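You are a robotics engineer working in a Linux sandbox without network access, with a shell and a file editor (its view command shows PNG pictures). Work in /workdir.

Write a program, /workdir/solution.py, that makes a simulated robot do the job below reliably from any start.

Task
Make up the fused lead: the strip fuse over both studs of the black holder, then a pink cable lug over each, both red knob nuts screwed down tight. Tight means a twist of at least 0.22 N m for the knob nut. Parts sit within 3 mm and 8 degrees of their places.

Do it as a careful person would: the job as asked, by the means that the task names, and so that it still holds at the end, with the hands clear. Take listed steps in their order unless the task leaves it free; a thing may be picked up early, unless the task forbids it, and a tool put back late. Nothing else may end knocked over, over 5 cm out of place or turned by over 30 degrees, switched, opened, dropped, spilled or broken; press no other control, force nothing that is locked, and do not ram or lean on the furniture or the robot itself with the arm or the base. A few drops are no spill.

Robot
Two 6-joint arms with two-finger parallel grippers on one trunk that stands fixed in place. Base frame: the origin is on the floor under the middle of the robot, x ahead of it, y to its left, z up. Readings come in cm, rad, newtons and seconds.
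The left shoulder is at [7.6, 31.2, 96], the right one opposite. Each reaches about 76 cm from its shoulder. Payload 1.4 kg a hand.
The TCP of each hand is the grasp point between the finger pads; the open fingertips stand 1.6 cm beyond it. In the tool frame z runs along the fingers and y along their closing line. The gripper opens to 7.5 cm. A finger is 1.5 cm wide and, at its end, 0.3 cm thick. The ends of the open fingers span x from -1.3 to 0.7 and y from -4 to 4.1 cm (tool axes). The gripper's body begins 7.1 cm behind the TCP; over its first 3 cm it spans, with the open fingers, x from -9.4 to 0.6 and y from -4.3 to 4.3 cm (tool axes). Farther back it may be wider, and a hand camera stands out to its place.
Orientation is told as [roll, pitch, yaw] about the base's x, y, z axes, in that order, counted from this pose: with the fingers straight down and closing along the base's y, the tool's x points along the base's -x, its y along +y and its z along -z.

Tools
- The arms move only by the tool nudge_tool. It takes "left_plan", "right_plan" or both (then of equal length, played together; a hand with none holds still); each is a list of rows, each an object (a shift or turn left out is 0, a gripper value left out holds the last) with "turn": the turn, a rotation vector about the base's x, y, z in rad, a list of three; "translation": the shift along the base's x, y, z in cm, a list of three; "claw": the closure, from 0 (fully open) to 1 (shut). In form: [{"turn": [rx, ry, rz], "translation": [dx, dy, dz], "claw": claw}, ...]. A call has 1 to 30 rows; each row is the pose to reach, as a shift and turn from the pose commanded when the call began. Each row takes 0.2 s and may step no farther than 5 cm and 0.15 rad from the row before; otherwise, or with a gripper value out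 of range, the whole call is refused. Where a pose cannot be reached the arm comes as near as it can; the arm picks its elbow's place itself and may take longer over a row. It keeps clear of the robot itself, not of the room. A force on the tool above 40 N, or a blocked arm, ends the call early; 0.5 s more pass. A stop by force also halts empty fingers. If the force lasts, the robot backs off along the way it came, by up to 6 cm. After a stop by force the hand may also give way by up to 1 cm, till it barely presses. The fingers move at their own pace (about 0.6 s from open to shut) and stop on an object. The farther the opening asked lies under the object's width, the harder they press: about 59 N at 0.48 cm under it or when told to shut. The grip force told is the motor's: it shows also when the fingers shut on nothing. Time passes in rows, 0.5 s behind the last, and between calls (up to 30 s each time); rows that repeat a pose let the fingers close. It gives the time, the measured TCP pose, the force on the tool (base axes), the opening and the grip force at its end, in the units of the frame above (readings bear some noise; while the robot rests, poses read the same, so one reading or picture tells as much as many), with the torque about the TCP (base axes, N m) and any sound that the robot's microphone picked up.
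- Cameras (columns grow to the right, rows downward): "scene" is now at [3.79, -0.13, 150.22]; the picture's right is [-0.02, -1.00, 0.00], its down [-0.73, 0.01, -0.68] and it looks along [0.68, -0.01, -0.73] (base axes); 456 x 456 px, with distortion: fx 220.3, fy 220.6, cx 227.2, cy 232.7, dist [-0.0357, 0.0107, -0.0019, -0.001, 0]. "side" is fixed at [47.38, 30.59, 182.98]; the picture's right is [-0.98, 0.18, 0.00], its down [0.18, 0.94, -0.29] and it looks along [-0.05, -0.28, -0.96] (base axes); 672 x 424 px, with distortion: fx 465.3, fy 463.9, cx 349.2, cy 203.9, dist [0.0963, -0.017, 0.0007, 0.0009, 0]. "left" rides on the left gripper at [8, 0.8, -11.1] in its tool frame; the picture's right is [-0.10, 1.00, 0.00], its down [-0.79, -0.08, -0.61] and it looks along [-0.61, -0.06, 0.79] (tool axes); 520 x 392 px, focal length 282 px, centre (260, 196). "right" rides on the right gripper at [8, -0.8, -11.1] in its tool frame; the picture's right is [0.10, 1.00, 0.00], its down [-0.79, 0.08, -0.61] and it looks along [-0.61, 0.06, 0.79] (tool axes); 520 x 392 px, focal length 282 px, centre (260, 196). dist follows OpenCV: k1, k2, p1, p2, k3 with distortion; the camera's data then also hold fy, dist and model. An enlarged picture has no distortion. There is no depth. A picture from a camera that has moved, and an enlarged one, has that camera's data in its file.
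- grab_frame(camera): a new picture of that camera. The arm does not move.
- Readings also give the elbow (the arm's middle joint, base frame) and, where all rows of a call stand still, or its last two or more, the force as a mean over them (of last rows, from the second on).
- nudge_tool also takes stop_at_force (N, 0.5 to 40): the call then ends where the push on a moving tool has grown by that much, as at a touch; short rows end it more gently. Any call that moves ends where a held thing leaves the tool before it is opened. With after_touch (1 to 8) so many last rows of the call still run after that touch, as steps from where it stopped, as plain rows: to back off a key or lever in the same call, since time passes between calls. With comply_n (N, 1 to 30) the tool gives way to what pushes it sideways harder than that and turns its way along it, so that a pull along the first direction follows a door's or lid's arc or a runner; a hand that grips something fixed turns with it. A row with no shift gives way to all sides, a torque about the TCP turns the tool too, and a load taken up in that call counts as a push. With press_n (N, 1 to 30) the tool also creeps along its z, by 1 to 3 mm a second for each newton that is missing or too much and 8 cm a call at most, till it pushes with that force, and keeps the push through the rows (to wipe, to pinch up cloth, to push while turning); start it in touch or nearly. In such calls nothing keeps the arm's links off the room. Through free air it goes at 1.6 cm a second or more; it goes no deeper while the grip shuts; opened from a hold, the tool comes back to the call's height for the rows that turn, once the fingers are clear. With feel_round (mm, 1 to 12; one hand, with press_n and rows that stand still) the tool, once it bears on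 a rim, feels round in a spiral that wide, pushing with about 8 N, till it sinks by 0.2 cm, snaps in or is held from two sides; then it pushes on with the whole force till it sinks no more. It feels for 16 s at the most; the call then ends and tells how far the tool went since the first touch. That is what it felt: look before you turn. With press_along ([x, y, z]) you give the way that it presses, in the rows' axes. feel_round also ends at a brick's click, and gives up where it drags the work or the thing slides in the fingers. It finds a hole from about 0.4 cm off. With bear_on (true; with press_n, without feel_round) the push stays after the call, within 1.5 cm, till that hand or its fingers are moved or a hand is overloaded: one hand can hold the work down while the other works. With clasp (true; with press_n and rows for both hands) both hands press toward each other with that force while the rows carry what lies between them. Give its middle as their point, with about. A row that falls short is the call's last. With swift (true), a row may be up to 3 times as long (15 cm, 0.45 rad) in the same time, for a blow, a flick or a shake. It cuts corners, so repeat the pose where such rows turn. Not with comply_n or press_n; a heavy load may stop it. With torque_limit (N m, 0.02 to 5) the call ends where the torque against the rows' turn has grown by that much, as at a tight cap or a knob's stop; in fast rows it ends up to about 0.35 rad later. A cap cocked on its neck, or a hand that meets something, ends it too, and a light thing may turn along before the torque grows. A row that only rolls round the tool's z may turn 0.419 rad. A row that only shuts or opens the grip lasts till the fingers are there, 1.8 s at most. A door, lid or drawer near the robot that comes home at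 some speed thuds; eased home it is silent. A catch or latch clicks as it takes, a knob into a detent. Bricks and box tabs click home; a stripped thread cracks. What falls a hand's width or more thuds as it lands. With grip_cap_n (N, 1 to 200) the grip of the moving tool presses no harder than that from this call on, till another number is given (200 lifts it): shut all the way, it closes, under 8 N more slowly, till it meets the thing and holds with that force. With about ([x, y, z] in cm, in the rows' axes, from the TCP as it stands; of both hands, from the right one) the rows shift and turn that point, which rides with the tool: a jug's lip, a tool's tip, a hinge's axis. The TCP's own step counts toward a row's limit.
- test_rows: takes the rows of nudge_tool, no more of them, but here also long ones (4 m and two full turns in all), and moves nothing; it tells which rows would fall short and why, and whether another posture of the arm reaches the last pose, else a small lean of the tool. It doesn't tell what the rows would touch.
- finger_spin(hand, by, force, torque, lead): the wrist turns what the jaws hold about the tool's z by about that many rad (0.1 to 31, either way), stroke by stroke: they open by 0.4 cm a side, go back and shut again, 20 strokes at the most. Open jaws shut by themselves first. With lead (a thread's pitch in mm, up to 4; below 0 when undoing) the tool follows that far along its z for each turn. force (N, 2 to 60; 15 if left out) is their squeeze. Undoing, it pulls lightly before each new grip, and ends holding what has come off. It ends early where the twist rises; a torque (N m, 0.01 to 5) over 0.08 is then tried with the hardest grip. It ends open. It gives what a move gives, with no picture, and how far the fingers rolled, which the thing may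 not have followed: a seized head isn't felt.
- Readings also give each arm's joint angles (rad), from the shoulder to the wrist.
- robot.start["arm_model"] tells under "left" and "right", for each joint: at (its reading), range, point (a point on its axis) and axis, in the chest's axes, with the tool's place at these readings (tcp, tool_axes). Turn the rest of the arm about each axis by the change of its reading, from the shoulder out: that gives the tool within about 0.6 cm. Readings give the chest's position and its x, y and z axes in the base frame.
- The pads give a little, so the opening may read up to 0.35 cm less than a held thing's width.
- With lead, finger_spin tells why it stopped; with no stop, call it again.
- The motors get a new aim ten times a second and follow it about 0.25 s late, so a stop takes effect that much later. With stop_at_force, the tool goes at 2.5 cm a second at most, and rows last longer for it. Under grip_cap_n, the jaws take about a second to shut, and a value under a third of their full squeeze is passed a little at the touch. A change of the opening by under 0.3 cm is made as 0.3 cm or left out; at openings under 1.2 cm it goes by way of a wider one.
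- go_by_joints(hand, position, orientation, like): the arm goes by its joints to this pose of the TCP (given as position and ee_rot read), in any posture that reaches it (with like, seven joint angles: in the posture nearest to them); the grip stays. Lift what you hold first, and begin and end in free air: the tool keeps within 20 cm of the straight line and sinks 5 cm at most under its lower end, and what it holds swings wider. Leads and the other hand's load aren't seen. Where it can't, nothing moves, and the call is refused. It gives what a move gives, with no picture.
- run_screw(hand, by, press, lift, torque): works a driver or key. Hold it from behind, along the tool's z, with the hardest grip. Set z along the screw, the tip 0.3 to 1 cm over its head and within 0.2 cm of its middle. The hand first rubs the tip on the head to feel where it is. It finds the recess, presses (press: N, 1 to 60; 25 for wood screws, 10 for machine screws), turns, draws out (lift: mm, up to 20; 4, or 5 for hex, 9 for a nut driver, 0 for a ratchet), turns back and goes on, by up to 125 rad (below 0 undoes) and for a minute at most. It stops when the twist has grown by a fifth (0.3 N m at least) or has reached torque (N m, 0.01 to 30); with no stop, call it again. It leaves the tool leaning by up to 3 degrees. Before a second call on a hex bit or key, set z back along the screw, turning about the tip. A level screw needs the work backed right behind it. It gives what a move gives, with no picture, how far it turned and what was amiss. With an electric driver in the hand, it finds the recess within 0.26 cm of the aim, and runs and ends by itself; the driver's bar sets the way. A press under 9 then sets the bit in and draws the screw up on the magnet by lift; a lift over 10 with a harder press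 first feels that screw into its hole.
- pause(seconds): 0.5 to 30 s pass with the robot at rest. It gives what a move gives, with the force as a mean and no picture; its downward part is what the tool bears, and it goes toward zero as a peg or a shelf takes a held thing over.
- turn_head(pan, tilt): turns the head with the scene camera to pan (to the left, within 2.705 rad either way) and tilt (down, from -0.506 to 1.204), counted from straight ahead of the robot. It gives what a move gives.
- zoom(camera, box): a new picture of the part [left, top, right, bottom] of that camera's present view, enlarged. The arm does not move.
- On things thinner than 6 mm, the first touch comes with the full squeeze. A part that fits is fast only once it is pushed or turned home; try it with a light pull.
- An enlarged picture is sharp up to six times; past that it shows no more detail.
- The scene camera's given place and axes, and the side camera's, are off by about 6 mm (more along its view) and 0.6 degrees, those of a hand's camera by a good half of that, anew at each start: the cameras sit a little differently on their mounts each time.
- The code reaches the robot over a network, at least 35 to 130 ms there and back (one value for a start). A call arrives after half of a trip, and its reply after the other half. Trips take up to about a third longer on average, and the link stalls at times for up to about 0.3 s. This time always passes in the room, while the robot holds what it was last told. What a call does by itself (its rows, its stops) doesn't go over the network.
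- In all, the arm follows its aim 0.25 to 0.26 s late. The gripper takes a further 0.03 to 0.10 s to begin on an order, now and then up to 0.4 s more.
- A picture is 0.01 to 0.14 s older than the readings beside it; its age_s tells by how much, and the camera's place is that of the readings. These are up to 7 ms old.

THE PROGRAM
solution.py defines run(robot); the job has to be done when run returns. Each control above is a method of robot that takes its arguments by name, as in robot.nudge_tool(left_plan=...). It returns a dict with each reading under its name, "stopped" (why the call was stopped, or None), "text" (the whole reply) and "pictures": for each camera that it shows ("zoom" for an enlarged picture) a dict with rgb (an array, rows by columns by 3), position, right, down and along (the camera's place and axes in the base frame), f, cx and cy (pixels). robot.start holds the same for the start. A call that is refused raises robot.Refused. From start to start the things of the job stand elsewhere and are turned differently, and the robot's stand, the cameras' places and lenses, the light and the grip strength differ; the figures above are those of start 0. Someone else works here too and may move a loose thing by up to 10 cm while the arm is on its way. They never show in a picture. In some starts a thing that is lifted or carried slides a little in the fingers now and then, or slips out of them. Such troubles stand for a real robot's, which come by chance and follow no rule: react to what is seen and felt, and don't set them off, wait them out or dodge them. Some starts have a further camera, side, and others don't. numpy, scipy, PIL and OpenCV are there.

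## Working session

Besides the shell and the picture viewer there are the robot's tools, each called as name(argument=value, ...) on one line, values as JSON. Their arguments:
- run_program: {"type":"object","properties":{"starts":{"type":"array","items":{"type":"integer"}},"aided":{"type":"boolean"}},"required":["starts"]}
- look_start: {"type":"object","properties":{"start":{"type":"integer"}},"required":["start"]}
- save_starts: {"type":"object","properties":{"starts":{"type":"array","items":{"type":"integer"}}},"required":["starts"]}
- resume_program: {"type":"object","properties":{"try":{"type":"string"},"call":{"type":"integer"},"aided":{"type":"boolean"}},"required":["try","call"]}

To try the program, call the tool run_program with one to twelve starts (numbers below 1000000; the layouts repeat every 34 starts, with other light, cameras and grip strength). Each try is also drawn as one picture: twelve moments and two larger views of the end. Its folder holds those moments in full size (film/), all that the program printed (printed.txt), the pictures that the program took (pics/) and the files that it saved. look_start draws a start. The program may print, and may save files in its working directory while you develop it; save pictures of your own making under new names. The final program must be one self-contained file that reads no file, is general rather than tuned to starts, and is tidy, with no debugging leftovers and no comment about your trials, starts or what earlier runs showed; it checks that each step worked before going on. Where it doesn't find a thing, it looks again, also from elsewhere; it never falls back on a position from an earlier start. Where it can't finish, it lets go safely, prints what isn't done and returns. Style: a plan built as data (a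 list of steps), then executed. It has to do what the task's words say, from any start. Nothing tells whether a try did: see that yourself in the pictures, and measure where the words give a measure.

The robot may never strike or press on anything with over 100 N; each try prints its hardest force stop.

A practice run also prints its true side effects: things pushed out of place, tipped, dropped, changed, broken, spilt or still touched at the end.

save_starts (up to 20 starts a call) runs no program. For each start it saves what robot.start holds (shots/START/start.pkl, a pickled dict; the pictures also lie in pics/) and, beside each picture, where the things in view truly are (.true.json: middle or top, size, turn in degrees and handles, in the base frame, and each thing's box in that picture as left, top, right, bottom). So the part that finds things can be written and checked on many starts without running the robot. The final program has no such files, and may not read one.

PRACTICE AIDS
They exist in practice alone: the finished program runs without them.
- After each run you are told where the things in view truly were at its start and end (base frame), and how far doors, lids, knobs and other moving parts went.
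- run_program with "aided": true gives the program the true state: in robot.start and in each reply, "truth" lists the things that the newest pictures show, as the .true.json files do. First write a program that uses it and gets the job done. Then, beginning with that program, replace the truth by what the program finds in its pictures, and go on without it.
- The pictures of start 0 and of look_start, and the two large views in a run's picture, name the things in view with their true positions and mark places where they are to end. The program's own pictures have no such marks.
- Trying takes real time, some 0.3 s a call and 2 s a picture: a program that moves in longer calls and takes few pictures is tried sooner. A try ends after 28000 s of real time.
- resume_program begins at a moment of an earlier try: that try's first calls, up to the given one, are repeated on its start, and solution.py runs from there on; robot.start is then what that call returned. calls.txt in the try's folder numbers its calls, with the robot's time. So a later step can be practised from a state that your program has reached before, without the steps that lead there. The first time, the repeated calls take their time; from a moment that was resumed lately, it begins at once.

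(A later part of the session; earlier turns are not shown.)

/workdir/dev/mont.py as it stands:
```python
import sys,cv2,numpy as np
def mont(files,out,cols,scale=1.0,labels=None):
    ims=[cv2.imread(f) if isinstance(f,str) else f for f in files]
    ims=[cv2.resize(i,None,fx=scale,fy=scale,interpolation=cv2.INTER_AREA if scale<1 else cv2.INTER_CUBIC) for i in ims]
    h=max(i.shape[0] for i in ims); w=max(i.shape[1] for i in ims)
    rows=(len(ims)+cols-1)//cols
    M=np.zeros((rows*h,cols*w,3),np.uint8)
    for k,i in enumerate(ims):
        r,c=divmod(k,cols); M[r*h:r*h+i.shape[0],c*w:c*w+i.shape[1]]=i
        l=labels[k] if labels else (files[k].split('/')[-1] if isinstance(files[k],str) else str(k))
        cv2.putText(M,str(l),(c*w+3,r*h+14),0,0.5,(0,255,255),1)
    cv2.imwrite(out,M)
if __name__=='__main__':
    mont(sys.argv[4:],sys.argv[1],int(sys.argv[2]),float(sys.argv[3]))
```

View /workdir/runs/026_start74/film.png

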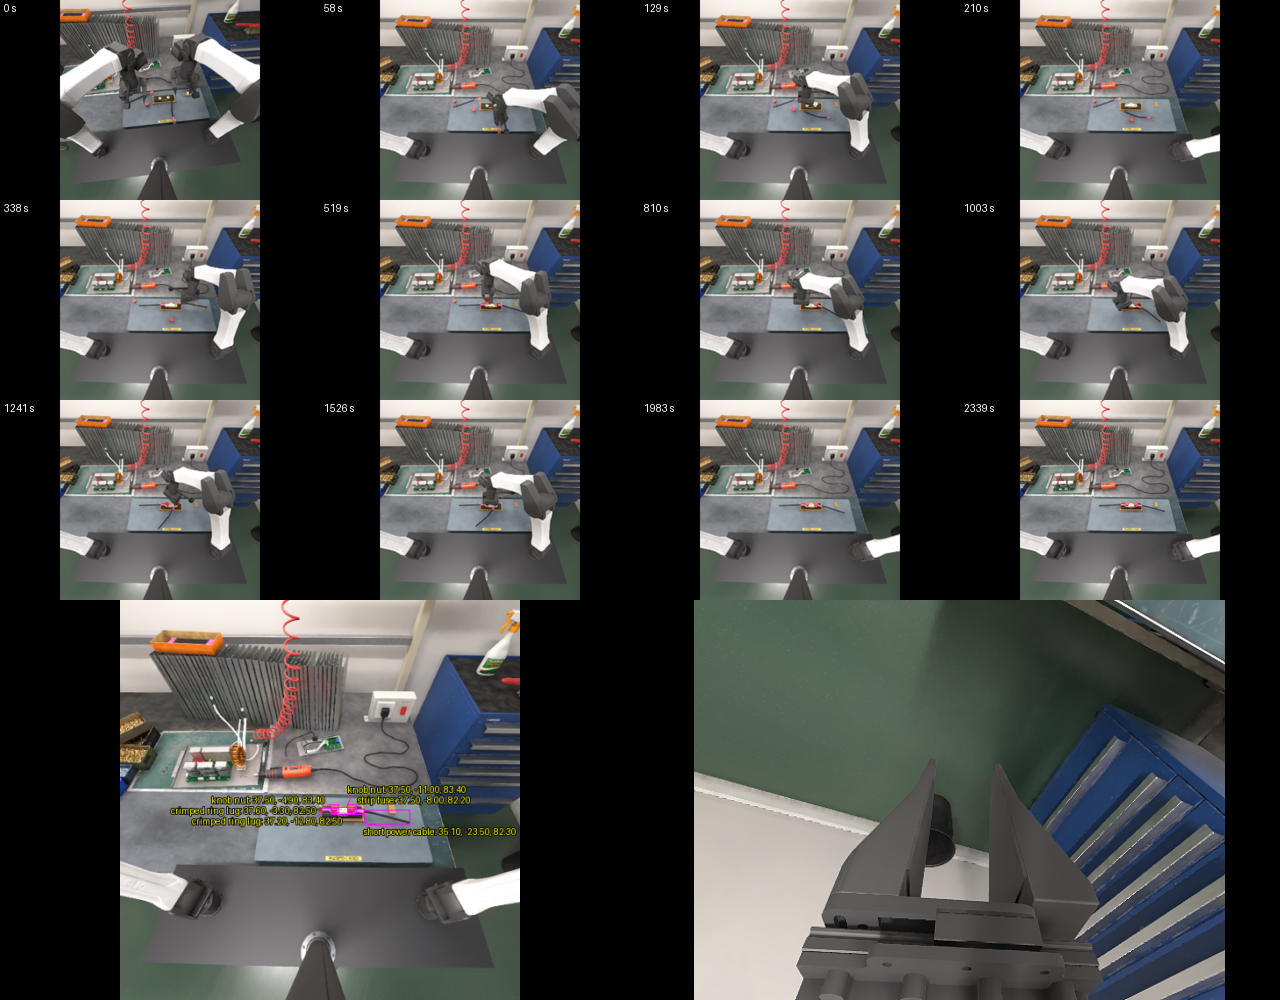

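```bash
cd /workdir && awk '/tighten \[1\]/{f=1} f' runs/026_start68/log.txt | grep -v -E "settle ->|off_seat|CKPT|survey|begin" | cut -c1-190 | awk '!/stroke -> +gap/ || (++n%3==0)' | head -42; ls runs/026_start68/film
```

```text
 313    511 tighten [1]
 316    519   best_fit -> d109 lug [53.19  0.45 82.29] y88 t7 tr0.81 ERR[ 0.13  0.09 -0.19] true y89 t8
 316    519   swing -> 1 -1.9
 316    519   choose_grip -> left [52.5   0.46 85.24] lean28 side0 x-1cam
 319    527     find_holder -> d110 m0.53 shown59 d[-0.12  0.24 -0.19] [ 0.45 -0.   -0.1 ]
 319    527     check_seat nut 1
 320    527       find_holder -> d111 m0.56 shown51 d[-0.01  0.   -0.  ] [ 0.01 -0.    0.03]
 320    527       best_fit -> d112 nut [53.02  0.45 82.94] y-1 t0 tr0.84 ERR[-0.11  0.05  0.04] true y119 t0
 320    527     truth F[52.6,-3.1,82.2]y-90t0 L[52.5,-7.8,82.8]y-89t7 L[52.5,1.8,82.9]y89t8 N[52.5,-6.1,84.1]y85t0 N[52.5,0.0,84.1]y119t0 H[52.5,-3.0,81.3]y-90t0
 320    527     check_seat -> [ 0.15 -0.03]
 320    527     choose_grip -> left [52.5   0.46 85.24] lean28 side0 x-1cam
 325    535     find_holder -> d113 m0.56 shown76 d[-0.22 -0.34  0.18] [ 0.48  0.84 -0.13]
 333    562   stroke ->  gap2.75 tw 0.14 h0.68 drift[ 0.09 -0.07  0.24]
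 339    586   stroke ->  gap2.75 tw 0.09 h0.62 drift[ 0.18 -0.04  0.28]
 345    610   stroke ->  gap2.75 tw 0.07 h0.56 drift[ 0.12 -0.04  0.28]
 351    634   stroke ->  gap2.73 tw 0.14 h0.49 drift[ 0.11 -0.08  0.26]
 351    634   check_seat nut 1
 352    634     find_holder -> d114 m0.52 shown67 d[-0.04  0.03 -0.2 ] [-0.43 -0.08 -0.33]
 352    634     best_fit -> d115 nut [53.12  0.43 82.61] y53 t1 tr0.82 ERR[-0.02  0.03 -0.09] true y115 t0
 352    634   truth F[52.5,-3.0,82.2]y-89t0 L[52.5,-7.8,82.7]y-89t5 L[54.3,0.0,82.3]y-4t15 N[52.5,-6.1,84.1]y85t0 N[52.5,0.0,83.9]y115t0 H[52.5,-3.0,81.3]y-90t0
 352    634   check_seat -> [ 0.05 -0.36]
 358    658   stroke ->  gap2.73 tw 0.06 h0.34 drift[ 0.1  -0.09  0.23]
 364    681   stroke ->  gap2.75 tw 0.11 h0.28 drift[ 0.12 -0.07  0.24]
 370    705   stroke ->  gap2.65 tw 0.17 h0.22 drift[ 0.18 -0.07  0.2 ]
 376    730   stroke ->  gap2.6 tw 0.14 h0.16 drift[ 0.11 -0.11  0.22]
 376    730   check_seat nut 1
 377    730     find_holder -> d116 m0.52 shown78 d[ 0.02 -0.   -0.01] [-0.05 -0.36  0.06]
 377    730     best_fit -> d117 nut [53.08  0.46 82.36] y21 t0 tr0.79 ERR[-0.04 -0.03 -0.04] true y141 t0
 377    730   truth F[52.5,-3.0,82.2]y-89t0 L[52.5,-7.8,82.7]y-90t5 L[54.2,-0.4,82.4]y-15t7 N[52.5,-6.0,84.1]y85t0 N[52.5,0.1,83.6]y141t0 H[52.5,-3.0,81.3]y-90t0
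 377    730   check_seat -> [ 0.09 -0.61]
 392    768   stroke ->  gap2.75 tw 0.10 0.12 0.15 0.11 h0.10 drift[ 0.13 -0.1   0.21]
 407    804   stroke ->  gap2.73 tw 0.11 0.08 0.07 0.12 h0.04 drift[ 0.2  -0.06  0.21]
 422    840   stroke ->  gap2.73 tw 0.13 0.12 0.08 0.08 h-0.02 drift[ 0.15 -0.13  0.17]
 437    877   stroke ->  gap2.73 tw 0.09 0.13 0.14 0.12 h-0.09 drift[ 0.17 -0.11  0.28]
 437    877   check_seat nut 1
 438    877     find_holder -> d118 m0.50 shown66 d[-0.03 -0.02  0.02] [0.1  0.36 0.06]
 438    877     best_fit -> d119 nut [53.09  0.48 82.1 ] y51 t0 tr0.78 ERR[-0.04  0.08 -0.1 ] true y173 t0
 438    877   truth F[52.5,-2.9,82.2]y-89t0 L[52.5,-7.8,82.7]y-89t5 L[54.0,-0.5,82.5]y-20t0 N[52.5,-6.1,84.1]y85t0 N[52.5,0.0,83.4]y173t0 H[52.5,-3.0,81.3]y-90t0
 438    877   check_seat -> [ 0.08 -0.87]
 440    882   stroke -> TIGHT gap2.73 tw 0.09 0.13 0.14 0.12 0.29 0.52 h-0.11 drift[ 0.17 -0.11  0.28]
 442    886   check_seat nut 1
 443    886     find_holder -> d120 m0.49 shown79 d[0.39 0.15 0.11] [-0.93 -1.83 -0.13]
00_0s.png
01_62s.png
02_104s.png
03_174s.png
04_271s.png
05_431s.png
06_598s.png
07_824s.png
08_1019s.png
09_1254s.png
10_1473s.png
11_1797s.png
```

View /workdir/runs/026_start68/film.png

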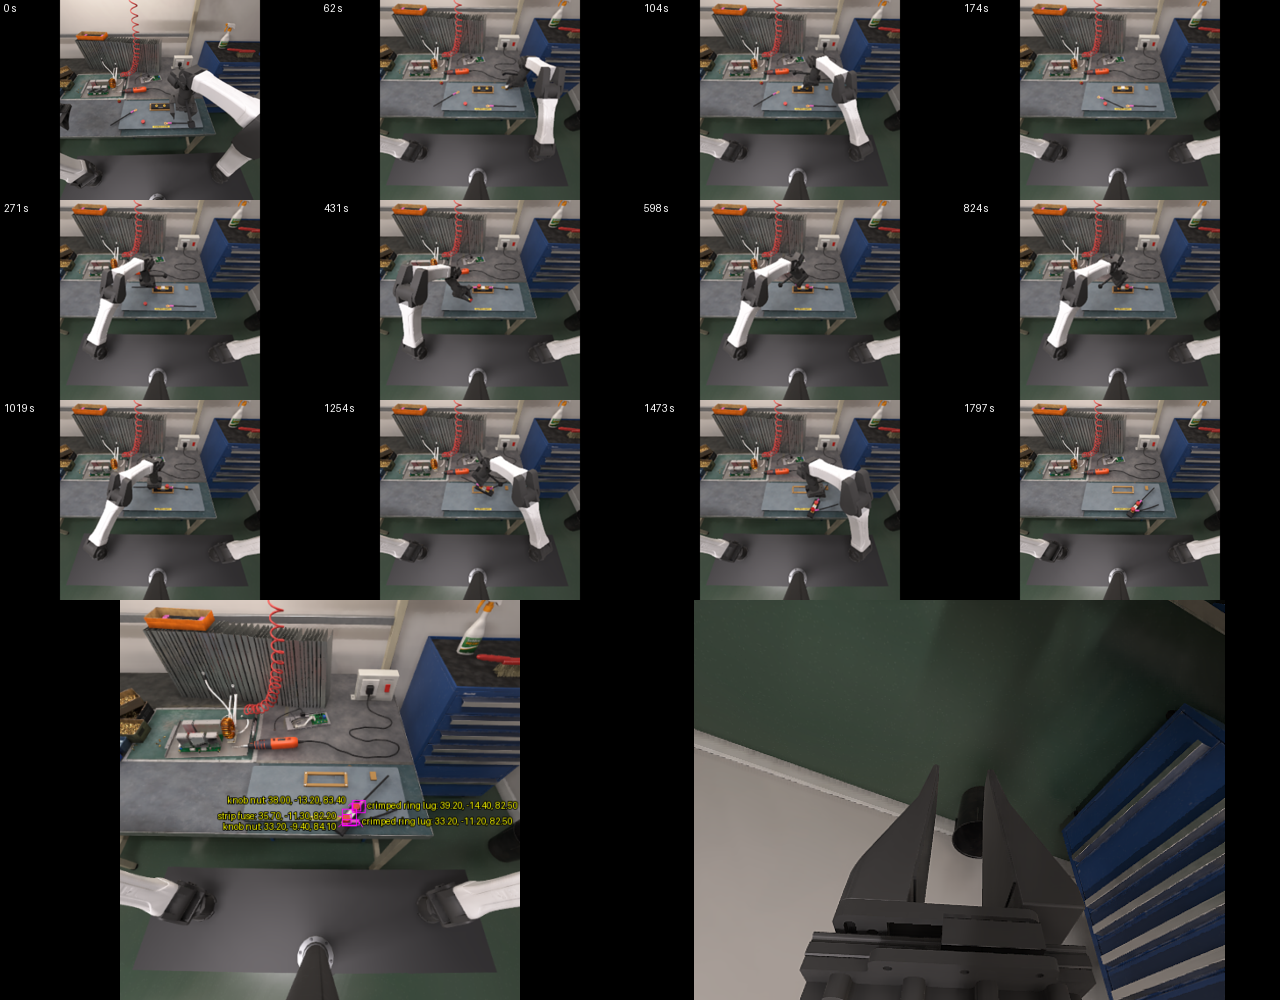

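```bash
cd /workdir && awk '$1>=443' runs/026_start68/log.txt | grep -v -E "off_seat|CKPT|begin" | cut -c1-200 | head -75
```

```text
 443    886     find_holder -> d120 m0.49 shown79 d[0.39 0.15 0.11] [-0.93 -1.83 -0.13]
 443    886     best_fit -> d121 nut [53.05  0.48 82.23] y24 t2 tr0.82 ERR[-0.05  0.01  0.03] true y146 t0
 443    886   truth F[52.5,-2.9,82.2]y-89t0 L[52.5,-7.8,82.7]y-90t5 L[54.1,-0.5,82.5]y-20t0 N[52.5,-6.0,84.1]y85t0 N[52.5,0.1,83.4]y146t0 H[52.5,-3.0,81.3]y-90t0
 443    886   check_seat -> [ 0.12 -0.74]
 443    886 straighten [1]
 446    893   best_fit -> d122 lug [53.16  0.46 81.92] y-19 t1 tr0.72 ERR[ 0.12 -0.03  0.03] true y-20 t0
 446    893   swing -> 1 -108.4
 446    893   choose_grip -> left [52.46  0.13 85.22] lean32 side0 x24cam
 446    893   loosen 1
 449    901       find_holder -> d123 m0.50 shown60 d[-0.16  0.06 -0.06] [0.52 0.73 0.01]
 449    901       check_seat nut 1
 450    901         find_holder -> d124 m0.50 shown56 d[ 0.02 -0.02 -0.02] [-0.14 -0.16 -0.1 ]
 450    901         best_fit -> d125 nut [53.08  0.51 82.2 ] y26 t1 tr0.84 ERR[-0.03  0.01 -0.  ] true y146 t0
 450    901       truth F[52.5,-2.9,82.2]y-89t0 L[52.5,-7.8,82.7]y-90t5 L[54.1,-0.5,82.5]y-20t0 N[52.5,-6.0,84.1]y85t0 N[52.5,0.1,83.4]y146t0 H[52.5,-3.0,81.3]y-90t0
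 450    901       check_seat -> [ 0.1  -0.77]
 450    901       choose_grip -> left [52.47  0.11 85.22] lean32 side0 x26cam
 454    908       settle -> left miss [0.   0.05 0.2 ] 0.2
 455    908       find_holder -> d126 m0.50 shown70 d[-0.07 -0.29  0.16] [ 0.01 -0.48 -0.01]
 459    915       settle -> left miss [-0.07 -0.02 -0.1 ] 0.1
 460    919     turn_knob -> back -0.11 gap2.73
 462    923     check_seat nut 1
 463    923       find_holder -> d127 m0.53 shown46 d[-0.32  0.2  -0.2 ] [1.21 1.77 0.48]
 463    923       best_fit -> d128 nut [53.06  0.48 82.16] y25 t1 tr0.82 ERR[-0.07  0.1  -0.04] true y-154 t0
 463    923     truth F[52.5,-3.0,82.2]y-89t0 L[52.5,-7.8,82.7]y-90t5 L[54.1,-0.5,82.5]y-19t0 N[52.5,-6.1,84.1]y85t0 N[52.5,0.0,83.4]y-154t0 H[52.5,-3.0,81.3]y-90t0
 463    923     check_seat -> [ 0.11 -0.81]
 466    931   best_fit -> d129 lug [53.16  0.45 81.9 ] y-19 t1 tr0.72 ERR[ 0.12 -0.03  0.02] true y-19 t0
 466    931   swing -> 1 -108.3
 466    931   swing_lug 108
 469    939     find_holder -> d130 m0.49 shown32 d[ 1.13 -0.   -1.2 ] [-2.64 -2.79 -1.07]
 473    946     settle -> left miss [-0.14 -0.28 -0.02] 0.3
 474    951     follow -> left [59.07 -1.27 83.07] lean40 side-29 x-4cam .. [53.02  7.36 83.07] lean40 side-23 x75body miss [ 0.24 -0.08  0.23] gap1.23
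 478    961   best_fit -> d131 lug [53.17  0.46 81.91] y79 t0 tr0.78 ERR[0.07 0.11 0.04] true y78 t0
 478    961   swing -> 1 -9.9
 478    961   swing_lug 10
 481    969     find_holder -> d132 m0.44 shown52 d[-0.71  0.04  0.8 ] [1.92 2.43 0.45]
 483    973     settle -> left miss [0.03 0.05 0.31] 0.2
 484    975     follow -> left [54.31  6.95 83.23] lean10 side7 x-102cam .. [53.19  7.06 83.23] lean10 side5 x-92cam miss [ 0.36  0.04 -0.11] gap1.25
 489    986   best_fit -> d133 lug [53.16  0.47 81.9 ] y84 t0 tr0.80 ERR[0.03 0.04 0.04] true y84 t0
 489    986   swing -> 1 -5.5
 489    986   swing_lug 6
 492    994     find_holder -> d134 m0.48 shown58 d[-0.03  0.05 -0.12] [-0.1   0.62  0.12]
 494    998     settle -> left miss [-0.02 -0.03 -0.01] 0.3
 495   1000     follow -> left [53.82  7.02 83.23] lean10 side6 x-97cam .. [53.19  7.06 83.23] lean10 side5 x-92cam miss [ 0.13  0.04 -0.26] gap1.25
 499   1010   best_fit -> d135 lug [53.16  0.47 81.9 ] y84 t0 tr0.80 ERR[0.01 0.04 0.04] true y85 t0
 499   1010   swing -> 1 -4.8
 499   1010   swing_lug 5
 502   1017     find_holder -> d136 m0.54 shown51 d[0.07 0.08 0.15] [ 0.14 -0.03 -0.01]
 506   1025     settle -> left miss [-0.08  0.26 -0.21] 0.5
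 507   1027     follow -> left [53.69  6.98 83.23] lean10 side9 x-96cam .. [53.15  7.01 83.23] lean10 side9 x-92cam miss [ 0.11  0.27 -0.41] gap1.25
 512   1037   best_fit -> d137 lug [53.16  0.47 81.9 ] y84 t0 tr0.80 ERR[0.01 0.04 0.04] true y85 t0
 512   1037   swing -> 1 -4.7
 512   1037   swing_lug 5
 515   1045     find_holder -> d138 m0.50 shown53 d[-0.02 -0.    0.  ] [0.07 0.14 0.02]
 519   1053     settle -> left miss [0.15 0.09 0.28] 0.4
 520   1055     follow -> left [53.68  6.98 83.23] lean10 side9 x-96cam .. [53.15  7.01 83.23] lean10 side9 x-92cam miss [ 0.14  0.11 -0.39] gap1.25
 522   1058 tighten [1]
 525   1066   best_fit -> d139 lug [53.16  0.46 81.9 ] y85 t0 tr0.80 ERR[0.   0.04 0.04] true y85 t0
 525   1066   swing -> 1 -4.5
 525   1066   choose_grip -> right [53.1  -0.32 85.22] lean32 side0 x85cam
 528   1074     find_holder -> d140 m0.64 shown29 d[ 0.29 -0.12 -0.17] [-0.91 -0.25  1.1 ]
 528   1074     check_seat nut 1
 529   1074       find_holder -> d141 m0.66 shown28 d[ 0. -0. -0.] [-0.05 -0.08 -0.04]
 529   1074       best_fit -> d142 nut [53.05  0.24 82.2 ] y27 t1 tr0.84 ERR[-0.06 -0.25 -0.  ] true y-155 t0
 529   1074     truth F[52.5,-2.9,82.2]y-89t0 L[52.4,-7.8,82.7]y-90t5 L[52.7,1.8,82.5]y85t0 N[52.5,-6.0,84.1]y85t0 N[52.5,0.1,83.4]y-155t0 H[52.5,-3.0,81.3]y-90t0
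 529   1074     check_seat -> [ 0.24 -0.77]
 529   1074     choose_grip -> right [53.12 -0.42 85.18] lean36 side0 x87cam
 533   1081     settle -> right miss [-0.06  0.08 -0.09] 0.1
 534   1081     find_holder -> d143 m0.63 shown26 d[ 0.13 -0.2   0.  ] [ 0.37 -1.8  -0.49]
 540   1091     settle -> right miss [0.06 0.15 0.24] 0.1
 544   1099   stroke -> TIGHT gap2.65 tw 0.07 0.27 0.49 0.61 h-0.02 drift[0. 0. 0.]
 546   1103   check_seat nut 1
 547   1103     find_holder -> d144 m0.20 shown30 d[ 0.18 -0.17 -0.18] [-1.83  1.47  1.88]
 547   1103     TROUBLE in check_seat : the right camera does not show the holder
 547   1103 clear_hands []
 552   1114 tighten [1]
```

```bash
cd /workdir && awk '$1>=552' runs/026_start68/log.txt | grep -v -E "off_seat|CKPT|begin" | cut -c1-200 | head -40; cd runs/026_start68; python3 ../../dev/mont.py /tmp/m.png 3 0.8 d143_*.jpg d144_*.jpg d145_*.jpg d146_*.jpg d147*.jpg d149*.jpg
```

```text
 552   1114 tighten [1]
 553   1114   best_fit -> d145 lug [53.17  0.46 81.9 ] y83 t0 tr0.80 ERR[0.04 0.13 0.04] true y85 t0
 553   1114   swing -> 1 -5.7
 553   1114   choose_grip -> left [52.44  0.92 85.18] lean36 side0 x-33cam
 556   1122     find_holder -> d146 m0.54 shown41 d[ 0.3  -0.25 -0.07] [ 0.82 -1.78  1.14]
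 556   1122     check_seat nut 1
 557   1122       find_holder -> d147 m0.50 shown40 d[-0.03 -0.06  0.02] [0.69 0.28 0.41]
 557   1122       best_fit -> d148 nut [53.14  0.91 82.11] y28 t2 tr0.85 ERR[ 0.02  0.45 -0.09] true y150 t0
 557   1122       TROUBLE in check_seat : the nut is not on its seat
 557   1122 clear_hands []
 561   1132 fit ['nut', 1]
 561   1132   survey 
 564   1132     best_fit -> d149 lug [52.14  0.69 82.12] y73 t34 tr0.69 ERR[-0.32  0.2   0.1 ] true y85 t0
 565   1132     best_fit -> d150 lug [52.62 -5.7  82.19] y-92 t40 tr0.77 ERR[-0.07 -0.09 -0.02] true y-90 t5
 566   1132     best_fit -> d151 nut [52.41  0.54 83.07] y-27 t1 tr0.79 ERR[-0.72  0.01  0.87] true y150 t0
 567   1132     best_fit -> d152 nut [52.87 -5.64 83.16] y22 t2 tr0.82 ERR[-0.29 -0.04  0.26] true y85 t0
 568   1132     best_fit -> d153 lug [53.08 -5.66 82.25] y-91 t7 tr0.84 ERR[ 0.03 -0.1  -0.02] true y-90 t5
 568   1132     swing -> -1 -0.1
 568   1132   truth F[52.5,-2.9,82.2]y-89t0 L[52.4,-7.8,82.7]y-90t5 L[52.7,1.7,82.5]y85t0 N[52.5,-6.0,84.1]y85t0 N[52.5,0.1,83.4]y150t0
 568   1132   survey -> loose ['nut'] seated [('fuse', 0), ('lug', 1), ('lug', -1), ('nut', -1)]
 568   1132   next_move -> nut right from [51.94  0.18 85.9 ] lean28 side1 x33cam FIT [52.89 -0.02 85.81] lean27 side0 x59cam c1.1
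 568   1132   approach nut right from [51.94  0.18 85.9 ] lean28 side1 x33cam FIT [52.89 -0.02 85.81] lean27 side0 x59cam c1.1
 571   1143     best_fit -> d154 nut [52.75 -0.16 81.55] y-29 t3 tr0.84 ERR[-0.33 -0.61 -0.65] true y150 t0
 571   1143   approach -> True
 571   1143   pick 
 573   1146     settle -> right miss [ 0.01 -0.02 -0.08] 0.4
 574   1146     best_fit -> d155 nut [53.05 -0.07 81.61] y-31 t4 tr0.77 ERR[-0.01 -0.53 -0.59] true y150 t0
 580   1157     settle -> right miss [-0.12  0.05  0.02] 0.2
 581   1158   pick -> gap 2.65 f 59.0
 583   1160   best_fit -> d156 nut [52.5  -0.41 85.04] y-31 t6 tr0.65 ERR[ 0.07 -0.46 -0.47] true y150 t2
 583   1160   best_fit -> d157 nut [52.51 -0.4  85.02] y-31 t5 tr0.65 ERR[ 0.09 -0.45 -0.48] true y150 t2
 583   1160   measure -> gap 2.65 slip [0.07 0.08 0.03] [0.15 0.16 0.66]
 583   1160   put_on 
 584   1163     line_up 
 590   1173       settle -> right miss [-0.07 -0.06 -0.13] 0.3
 591   1173       find_holder -> d158 m0.29 shown29 d[ 0.24 -0.29 -1.07] [-1.79 -0.35  1.21]
 591   1173       best_fit -> d159 nut [52.99  0.56 85.87] y-1 t2 tr0.64 ERR[ 0.07 -0.17  0.77] true y180 t2
 591   1173       best_fit -> d160 nut [53.05  0.68 85.81] y-2 t2 tr0.64 ERR[ 0.13 -0.07  0.71] true y180 t2
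 591   1173       measure -> gap 2.65 slip [ 0.09  0.16 -0.02] [0.18 0.08 1.02]
 597   1184       settle -> right miss [-0.02  0.06  0.07] 0.4
```

View /tmp/m.png

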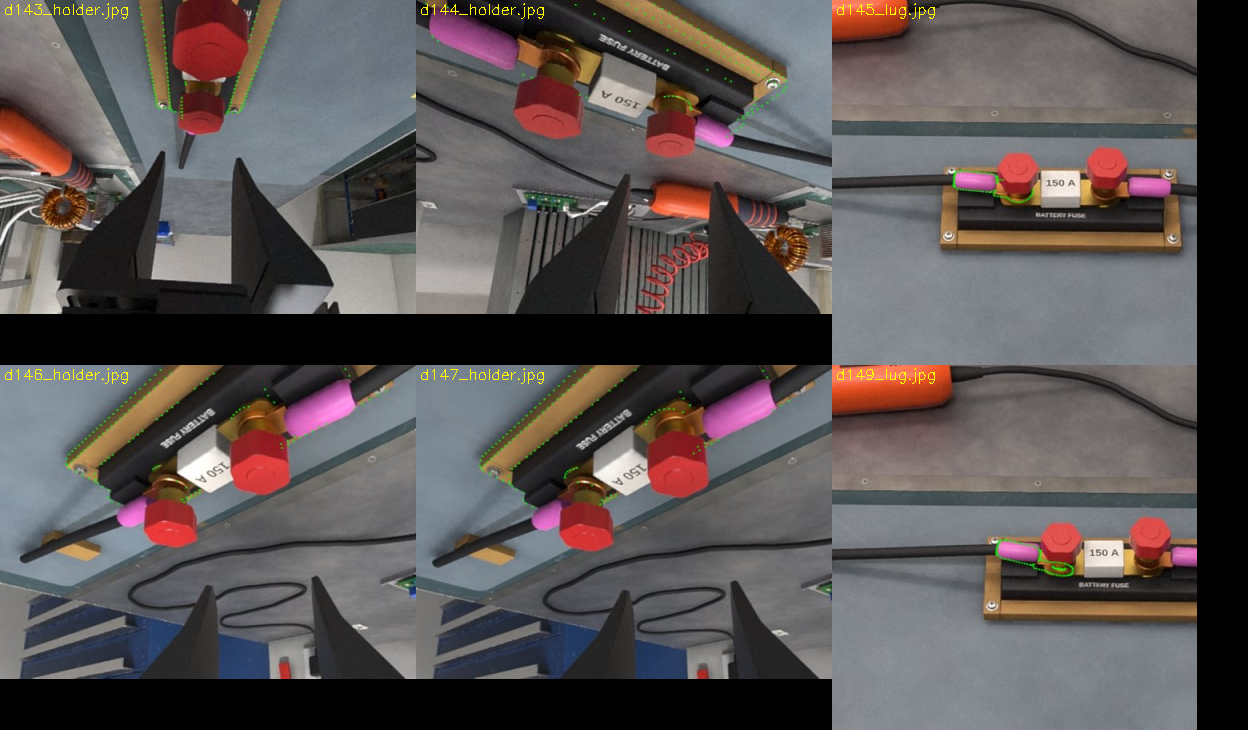

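```bash
cd /workdir && awk '/tighten \[1\]/{f=1} f' runs/026_start58/log.txt | grep -E "TROUBLE|STOP|tighten|straighten|fit \[|swing|TIGHT|truth|choose_grip|follow|next_move" | cut -c1-175 | awk '!/truth/ || (++n%3==0)' | head -90
```

```text
 281    467 tighten [1]
 283    474   swing -> 1 -1.9
 283    474   choose_grip -> left [44.4   4.64 85.25] lean8 side0 x-60cam
 286    481     choose_grip -> left [44.4   4.64 85.25] lean8 side0 x-59cam
 343    685   truth F[42.4,2.1,82.2]y-90t0 L[42.7,-2.8,82.7]y-80t5 L[44.1,4.7,82.4]y-14t7 N[42.5,5.1,83.6]y130t0 N[42.5,-1.0,84.1]y-115t0 H[42.5,2.0,81.3]y-90t0
 407    840   stroke -> TIGHT gap2.58 tw 0.15 0.04 0.14 0.22 0.26 0.53 h-0.17 drift[-0.01 -0.07 -0.24]
 410    844 straighten [1]
 412    851   swing -> 1 -108.8
 412    851   choose_grip -> left [44.34  4.4  85.25] lean8 side0 x27cam
 415    857       truth F[42.4,2.0,82.2]y-90t0 L[42.7,-2.8,82.7]y-80t5 L[44.0,4.5,82.5]y-20t0 N[42.5,5.1,83.4]y147t0 N[42.5,-1.0,84.1]y-115t0 H[42.5,2.0,81.3]y-90t0
 415    857       choose_grip -> left [44.42  4.45 85.23] lean4 side0 x27cam
 428    882   swing -> 1 -107.8
 428    882   swing_lug 108
 434    899     follow -> left [50.62  2.61 83.23] lean10 side-7 x-17cam .. [44.43 11.1  83.23] lean10 side-5 x89body miss [-0.03 -0.07  0.  ] gap1.22
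 438    908   swing -> 1 1.2
 438    908 tighten [1]
 439    908   swing -> 1 1.2
 439    908   choose_grip -> left [44.35  4.59 85.25] lean8 side0 x-38cam
 442    915     choose_grip -> left [44.36  4.6  85.25] lean8 side0 x-41cam
 451    931   stroke -> TIGHT gap2.58 tw 0.13 0.21 0.45 0.60 h0.07 drift[0. 0. 0.]
 454    935   truth F[42.4,2.0,82.2]y-90t0 L[42.7,-2.8,82.7]y-80t5 L[42.6,6.8,82.5]y90t0 N[42.5,5.1,83.4]y151t0 N[42.5,-1.0,84.1]y-115t0 H[42.5,2.0,81.3]y-90t0
 454    935 straighten [1]
 456    942   swing -> 1 -0.1
 456    942 tighten [-1]
 457    942   swing -> -1 8.3
 457    942   choose_grip -> right [44.6  -1.76 85.25] lean8 side0 x127cam
 461    950     choose_grip -> right [44.65 -1.84 85.26] lean12 side0 x124cam
 554   1195   truth F[42.4,2.0,82.2]y-90t0 L[41.0,-0.1,82.5]y148t7 L[42.5,6.9,82.5]y90t0 N[42.5,5.1,83.4]y151t0 N[42.5,-1.0,83.6]y-94t0 H[42.5,2.0,81.3]y-90t0
 613   1334   stroke -> TIGHT gap2.58 tw 0.09 0.09 0.10 0.11 0.27 0.50 h-0.29 drift[0.05 0.48 0.37]
 616   1338 straighten [-1]
 618   1345   swing -> -1 -124.3
 618   1345   choose_grip -> right [44.65 -1.7  85.25] lean8 side0 x152cam
 622   1353       choose_grip -> right [44.65 -1.7  85.25] lean8 side0 x150cam
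 635   1376     truth F[42.4,2.0,82.2]y-90t0 L[41.1,0.0,82.5]y145t0 L[42.5,6.9,82.5]y91t0 N[42.5,5.1,83.4]y152t0 N[42.5,-1.0,83.4]y-29t0 H[42.5,2.0,81.3]y-90t0
 638   1384   swing -> -1 -124.0
 638   1384   swing_lug 124
 646   1405     follow -> right [39.11  2.02 83.24] lean0 side-0 x-34body .. [44.5  -8.12 83.24] lean0 side0 x90body miss [-0.54 -0.08 -0.3 ] gap1.24
 650   1415   swing -> -1 -9.2
 650   1415   swing_lug 9
 655   1428     follow -> right [43.45 -8.03 83.24] lean0 side0 x81body .. [44.5  -8.12 83.24] lean0 side0 x90body miss [-0.35 -0.04 -0.24] gap1.24
 659   1439   swing -> -1 -7.4
 659   1439   swing_lug 7
 664   1452     follow -> right [43.66 -8.06 83.24] lean0 side0 x83body .. [44.5  -8.12 83.24] lean0 side0 x90body miss [-0.42 -0.06 -0.25] gap1.24
 668   1462   swing -> -1 -7.4
 668   1462   swing_lug 7
 673   1475     follow -> right [43.66 -8.06 83.24] lean0 side0 x83body .. [44.5  -8.12 83.24] lean0 side0 x90body miss [-0.35 -0.12 -0.38] gap1.24
 677   1485   swing -> -1 -7.3
 677   1485   swing_lug 7
 684   1502     follow -> right [43.67 -8.06 83.24] lean0 side0 x83body .. [44.5  -8.12 83.24] lean0 side0 x90body miss [-0.43 -0.11 -0.41] gap1.24
 686   1505 tighten [-1]
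 688   1512   swing -> -1 -7.1
 688   1512   choose_grip -> right [44.5  -1.89 85.26] lean12 side0 x91cam
 692   1520     choose_grip -> right [44.49 -1.89 85.26] lean12 side0 x90cam
 706   1548   stroke -> TIGHT gap2.62 tw 0.11 0.20 0.35 0.58 0.51 0.67 h0.10 drift[0.1  0.18 0.18]
 709   1551 straighten [-1]
 711   1558   swing -> -1 -8.2
 711   1558   choose_grip -> right [44.51 -1.79 85.25] lean8 side0 x93cam
 715   1566       truth F[42.4,2.0,82.2]y-90t0 L[42.2,-2.7,82.5]y-95t0 L[42.6,6.9,82.5]y90t0 N[42.5,5.1,83.4]y151t0 N[42.5,-1.0,83.4]y-87t0 H[42.5,2.0,81.3]y-90t0
 715   1566       choose_grip -> right [44.5  -1.89 85.26] lean12 side0 x92cam
 730   1596   swing -> -1 -7.3
 730   1596   swing_lug 7
 735   1609     follow -> right [43.68 -8.06 83.24] lean0 side0 x83body .. [44.5  -8.12 83.24] lean0 side0 x90body miss [-0.38 -0.06 -0.33] gap1.2
 739   1619   swing -> -1 -6.4
 739   1619   swing_lug 6
 746   1636     follow -> right [43.77 -8.07 83.24] lean0 side0 x84body .. [44.5  -8.12 83.24] lean0 side0 x90body miss [-0.39 -0.13 -0.39] gap1.2
 750   1646   swing -> -1 -6.9
 750   1646   swing_lug 7
 755   1659     follow -> right [43.71 -8.07 83.24] lean0 side0 x83body .. [44.5  -8.12 83.24] lean0 side0 x90body miss [-0.44 -0.03 -0.4 ] gap1.22
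 759   1669   swing -> -1 -7.8
 759   1669   swing_lug 8
 766   1686     follow -> right [43.61 -8.05 83.24] lean0 side0 x82body .. [44.5  -8.12 83.24] lean0 side0 x90body miss [-0.48 -0.12 -0.33] gap1.22
 770   1696   swing -> -1 -7.6
 770   1696   swing_lug 8
 775   1709     follow -> right [43.63 -8.06 83.24] lean0 side0 x82body .. [44.5  -8.12 83.24] lean0 side0 x90body miss [-0.3  -0.15 -0.18] gap1.22
 777   1712 tighten [-1]
 779   1719   swing -> -1 -6.6
 779   1719   choose_grip -> right [44.5  -1.79 85.25] lean8 side0 x90cam
 783   1727     choose_grip -> right [44.51 -1.89 85.26] lean12 side0 x93cam
 801   1762   stroke -> TIGHT gap2.6 tw 0.09 0.20 0.21 0.51 0.56 0.69 h0.10 drift[0.11 0.23 0.19]
 804   1766     TROUBLE in check_seat : the nut is not on its seat
 809   1777 fit ['nut', -1]
 816   1777     swing -> 1 -0.1
 816   1777   truth F[42.4,2.0,82.2]y-90t0 L[42.3,-2.7,82.5]y-96t0 L[42.6,6.9,82.5]y90t0 N[42.5,5.1,83.4]y152t0 N[42.5,-1.0,83.4]y-86t0
 816   1777   next_move -> nut right from [43.59 -1.68 86.03] lean10 side-2 x36cam FIT [44.4  -1.78 85.93] lean9 side0 x60cam c0.4
 849   1834       TROUBLE in line_up : the right camera does not show the holder
 859   1855 fit ['nut', -1]
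 866   1855     swing -> 1 9.6
 870   1866       TROUBLE in check_seat : the nut is not on its seat
 879   1875     swing -> 1 9.6
 879   1875   next_move -> nut right from [44.1  -1.33 86.13] lean3 side1 x-20cam FIT [44.5  -1.62 85.94] lean0 side0 x20body c0.2
```

View /workdir/runs/026_start58/film.png

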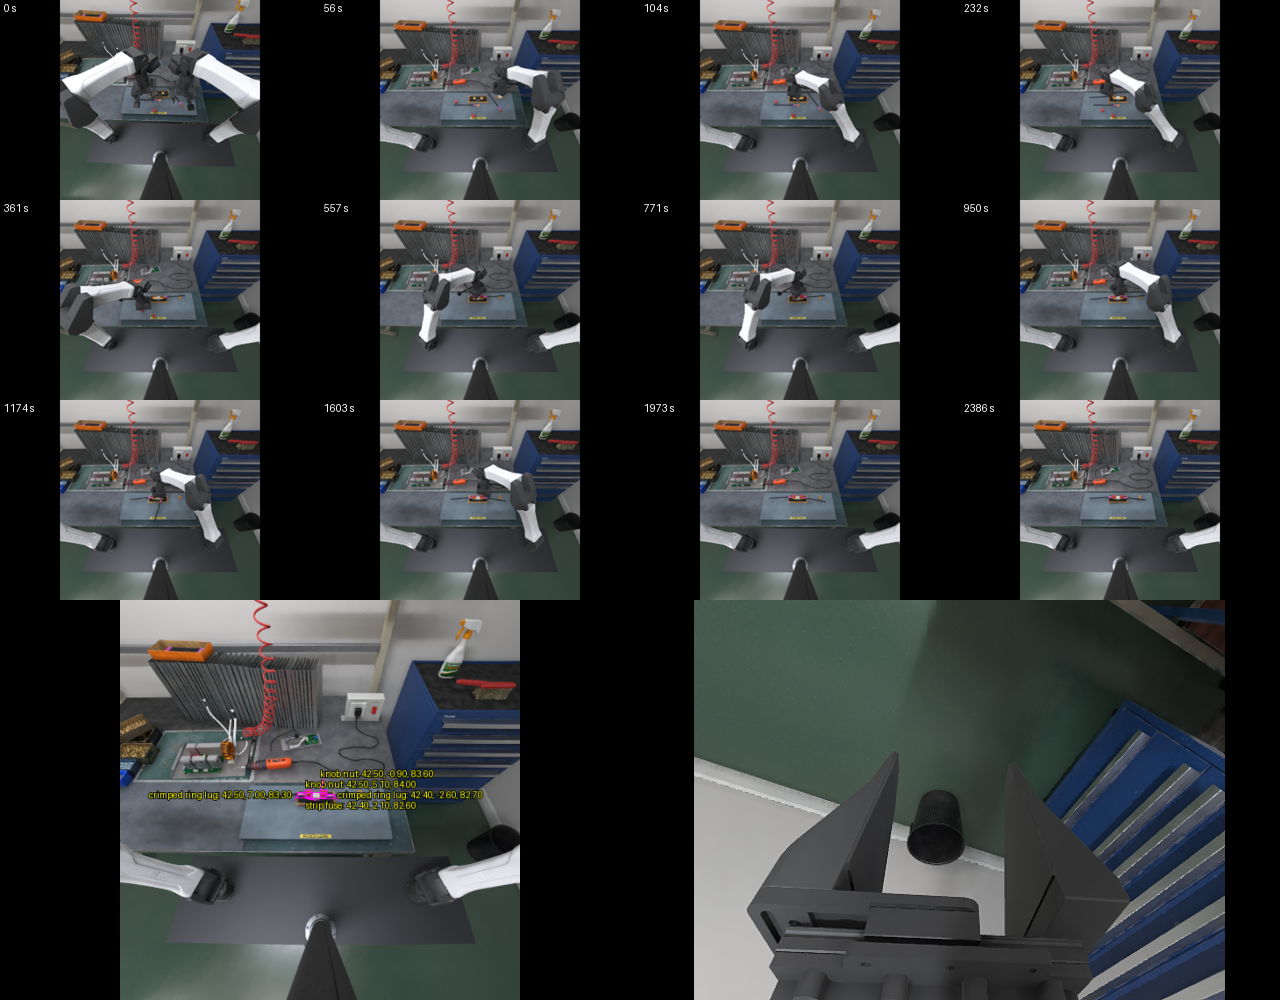

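```bash
cd /workdir && grep -n -m1 "fit \['lug', -1\]" runs/026_start73/log.txt; awk '/fit \[.lug., -1\]/{f=1} f' runs/026_start73/log.txt | grep -v -E "CKPT|off_seat" | cut -c1-220 | head -75
```

```text
153: 153    249 fit ['lug', -1]
 153    249 fit ['lug', -1]
 153    249   survey 
 158    256     best_fit -> d058 lug [ 22.05 -11.73  78.51] y-63 t36 tr0.96 ERR[ 0.49 -0.3  -0.68] true y-65 t35
 159    256     best_fit -> d059 lug [42.08 -4.59 81.77] y92 t6 tr0.90 ERR[ 0.31 -0.04 -0.65] true y89 t8
 160    256     best_fit -> d060 nut [29.89  0.2  79.41] y-2 t1 tr0.97 ERR[ 0.03 -0.19  0.01] true y-122 t0
 161    256     best_fit -> d061 nut [ 27.73 -10.99  79.43] y32 t2 tr0.96 ERR[0.16 0.01 0.03] true y30 t0
 161    256   truth F[42.6,-8.0,82.2]y90t0 L[22.9,-13.7,79.6]y-65t35 L[42.6,-3.2,82.9]y89t8 N[28.4,-11.5,80.6]y30t0 N[30.7,-0.1,80.6]y-122t0
 161    256   survey -> loose ['lug', 'nut', 'nut'] seated [('fuse', 0), ('lug', 1)]
 161    256   next_move -> lug right from [ 22.79 -15.18  79.97] lean28 side24 x-59body FIT [ 41.93 -13.89  83.65] lean16 side-12 x-92body c1.9
 161    256   approach lug right from [ 22.79 -15.18  79.97] lean28 side24 x-59body FIT [ 41.93 -13.89  83.65] lean16 side-12 x-92body c1.9
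 163    265     best_fit -> d062 lug [ 20.9  -11.94  79.06] y-64 t37 tr1.01 ERR[-0.71 -0.45  0.1 ] true y-65 t35
 163    265   approach -> True
 163    265   pick 
 167    272     settle -> right miss [ 0.06  0.01 -0.12] 0.3
 168    272     best_fit -> d063 lug [ 20.58 -11.75  79.12] y-63 t35 tr0.95 ERR[-1.01 -0.26  0.16] true y-65 t35
 169    273     STOP nudge_tool None [('right hand out of reach, approached as far as the arm can', "row 1 (row 1: the arm would meet the robot's body; short by 0.6 cm and 0.017 rad)")]
 169    273     TROUBLE in settle : the right arm was stopped: right hand out of reach, approached as far as the arm can
 169    273 clear_hands []
 174    283 fit ['lug', -1]
 174    283   survey 
 177    283     best_fit -> d064 lug [ 22.05 -11.73  78.52] y-63 t36 tr0.96 ERR[ 0.48 -0.3  -0.67] true y-65 t35
 178    283     best_fit -> d065 lug [42.08 -4.58 81.78] y93 t5 tr0.89 ERR[ 0.28 -0.05 -0.61] true y89 t8
 179    283     best_fit -> d066 nut [29.9   0.2  79.41] y-1 t1 tr0.97 ERR[ 0.04 -0.19  0.01] true y-122 t0
 180    283     best_fit -> d067 nut [ 27.73 -11.02  79.4 ] y31 t1 tr0.96 ERR[ 0.16 -0.01 -0.  ] true y30 t0
 180    283   truth F[42.6,-8.0,82.2]y90t0 L[22.9,-13.7,79.6]y-65t35 L[42.6,-3.2,82.9]y89t8 N[28.4,-11.5,80.6]y30t0 N[30.7,-0.1,80.6]y-122t0
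 180    283   survey -> loose ['lug', 'nut', 'nut'] seated [('fuse', 0), ('lug', 1)]
 180    283   next_move -> lug right from [ 23.14 -14.76  80.07] lean3 side0 x-63body REST [ 33.42 -11.55  81.6 ] lean11 side-11 x90body c3.3
 180    283   approach lug right from [ 23.14 -14.76  80.07] lean3 side0 x-63body REST [ 33.42 -11.55  81.6 ] lean11 side-11 x90body c3.3
 182    292     best_fit -> d068 lug [ 20.6  -11.64  78.77] y-64 t35 tr0.96 ERR[-1.02 -0.16 -0.2 ] true y-65 t35
 182    292   approach -> True
 182    292   pick 
 186    299     settle -> right miss [-0.08  0.05 -0.07] 0.2
 187    299     best_fit -> d069 lug [ 20.49 -11.68  78.77] y-65 t34 tr0.87 ERR[-1.13 -0.2  -0.2 ] true y-65 t35
 193    309     settle -> right miss [0.16 0.17 0.34] 0.7
 194    310     STOP nudge_tool stopped in row 1 (right hand): the force on the tool passed its limit at 40 N (the readings are from after the stop); the commanded pose is now the measured one []
 194    310     TROUBLE in pick : the right arm was stopped: stopped in row 1 (right hand): the force on the tool passed its limit at 40 N (the readings are from after the stop); the commanded pose is now the measured on
 194    310 clear_hands []
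 199    320 fit ['lug', -1]
 199    320   survey 
 202    320     best_fit -> d070 lug [42.07 -4.58 81.78] y93 t5 tr0.89 ERR[ 0.28 -0.05 -0.61] true y89 t8
 203    320     best_fit -> d071 nut [29.89  0.2  79.4 ] y-2 t1 tr0.97 ERR[ 0.04 -0.18  0.  ] true y-122 t0
 204    320     best_fit -> d072 nut [ 27.73 -11.02  79.41] y30 t2 tr0.95 ERR[ 0.16 -0.01  0.01] true y30 t0
 204    320   truth F[42.6,-8.0,82.2]y90t0 L[15.5,-55.1,102.8]y-103t86 L[42.6,-3.2,82.9]y89t8 N[28.4,-11.5,80.6]y30t0 N[30.7,-0.1,80.6]y-122t0
 204    320   survey -> loose ['nut', 'nut'] seated [('fuse', 0), ('lug', 1)]
 204    320   search lug
 209    344     SOUND ['heard: thud, thud']
 212    345     best_fit -> d073 lug [40.64 -4.7  81.55] y88 t11 tr0.86 ERR[-1.01 -0.12 -1.06] true y89 t8
 231    413   TROUBLE in next_move : no lug is to be seen within reach
 231    413 clear_hands []
 233    414 fit ['lug', -1]
 233    414   survey 
 236    414     best_fit -> d074 lug [42.08 -4.59 81.77] y92 t5 tr0.90 ERR[ 0.3  -0.05 -0.65] true y89 t8
 237    414     best_fit -> d075 nut [29.89  0.2  79.4 ] y-2 t1 tr0.97 ERR[ 0.04 -0.19  0.  ] true y-122 t0
 238    414     best_fit -> d076 nut [ 27.73 -11.02  79.41] y30 t1 tr0.95 ERR[ 0.17 -0.    0.01] true y30 t0
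 238    414   truth F[42.6,-8.0,82.2]y90t0 L[36.6,-49.4,0.7]y-158t116 L[42.6,-3.2,82.9]y89t8 N[28.4,-11.5,80.6]y30t0 N[30.7,-0.1,80.6]y-122t0
 238    414   survey -> loose ['nut', 'nut'] seated [('fuse', 0), ('lug', 1)]
 238    414   search lug
 246    438     best_fit -> d077 lug [40.63 -4.65 81.55] y88 t11 tr0.86 ERR[-1.02 -0.06 -1.07] true y89 t8
 265    506   TROUBLE in next_move : no lug is to be seen within reach
 265    506 clear_hands []
 267    507 fit ['lug', -1]
 267    507   survey 
 270    507     best_fit -> d078 lug [42.07 -4.58 81.78] y93 t5 tr0.89 ERR[ 0.28 -0.05 -0.61] true y89 t8
 271    507     best_fit -> d079 nut [29.89  0.21 79.41] y-1 t1 tr0.97 ERR[ 0.03 -0.18  0.01] true y-122 t0
 272    507     best_fit -> d080 nut [ 27.74 -11.02  79.4 ] y30 t2 tr0.96 ERR[ 0.17 -0.01  0.  ] true y30 t0
 272    507   truth F[42.6,-8.0,82.2]y90t0 L[36.6,-49.4,0.7]y-158t116 L[42.6,-3.2,82.9]y89t8 N[28.4,-11.5,80.6]y30t0 N[30.7,-0.1,80.6]y-122t0
 272    507   survey -> loose ['nut', 'nut'] seated [('fuse', 0), ('lug', 1)]
 272    507   search lug
 280    531     best_fit -> d081 lug [40.64 -4.7  81.54] y88 t11 tr0.86 ERR[-1.01 -0.11 -1.07] true y89 t8
 299    599   TROUBLE in next_move : no lug is to be seen within reach
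 299    599 clear_hands []
 301    600 fit ['lug', -1]
 301    600   survey 
 304    600     best_fit -> d082 lug [42.08 -4.58 81.77] y93 t5 tr0.89 ERR[ 0.29 -0.05 -0.62] true y89 t8
 305    600     best_fit -> d083 nut [29.89  0.2  79.41] y-1 t1 tr0.97 ERR[ 0.03 -0.18  0.01] true y-122 t0
```

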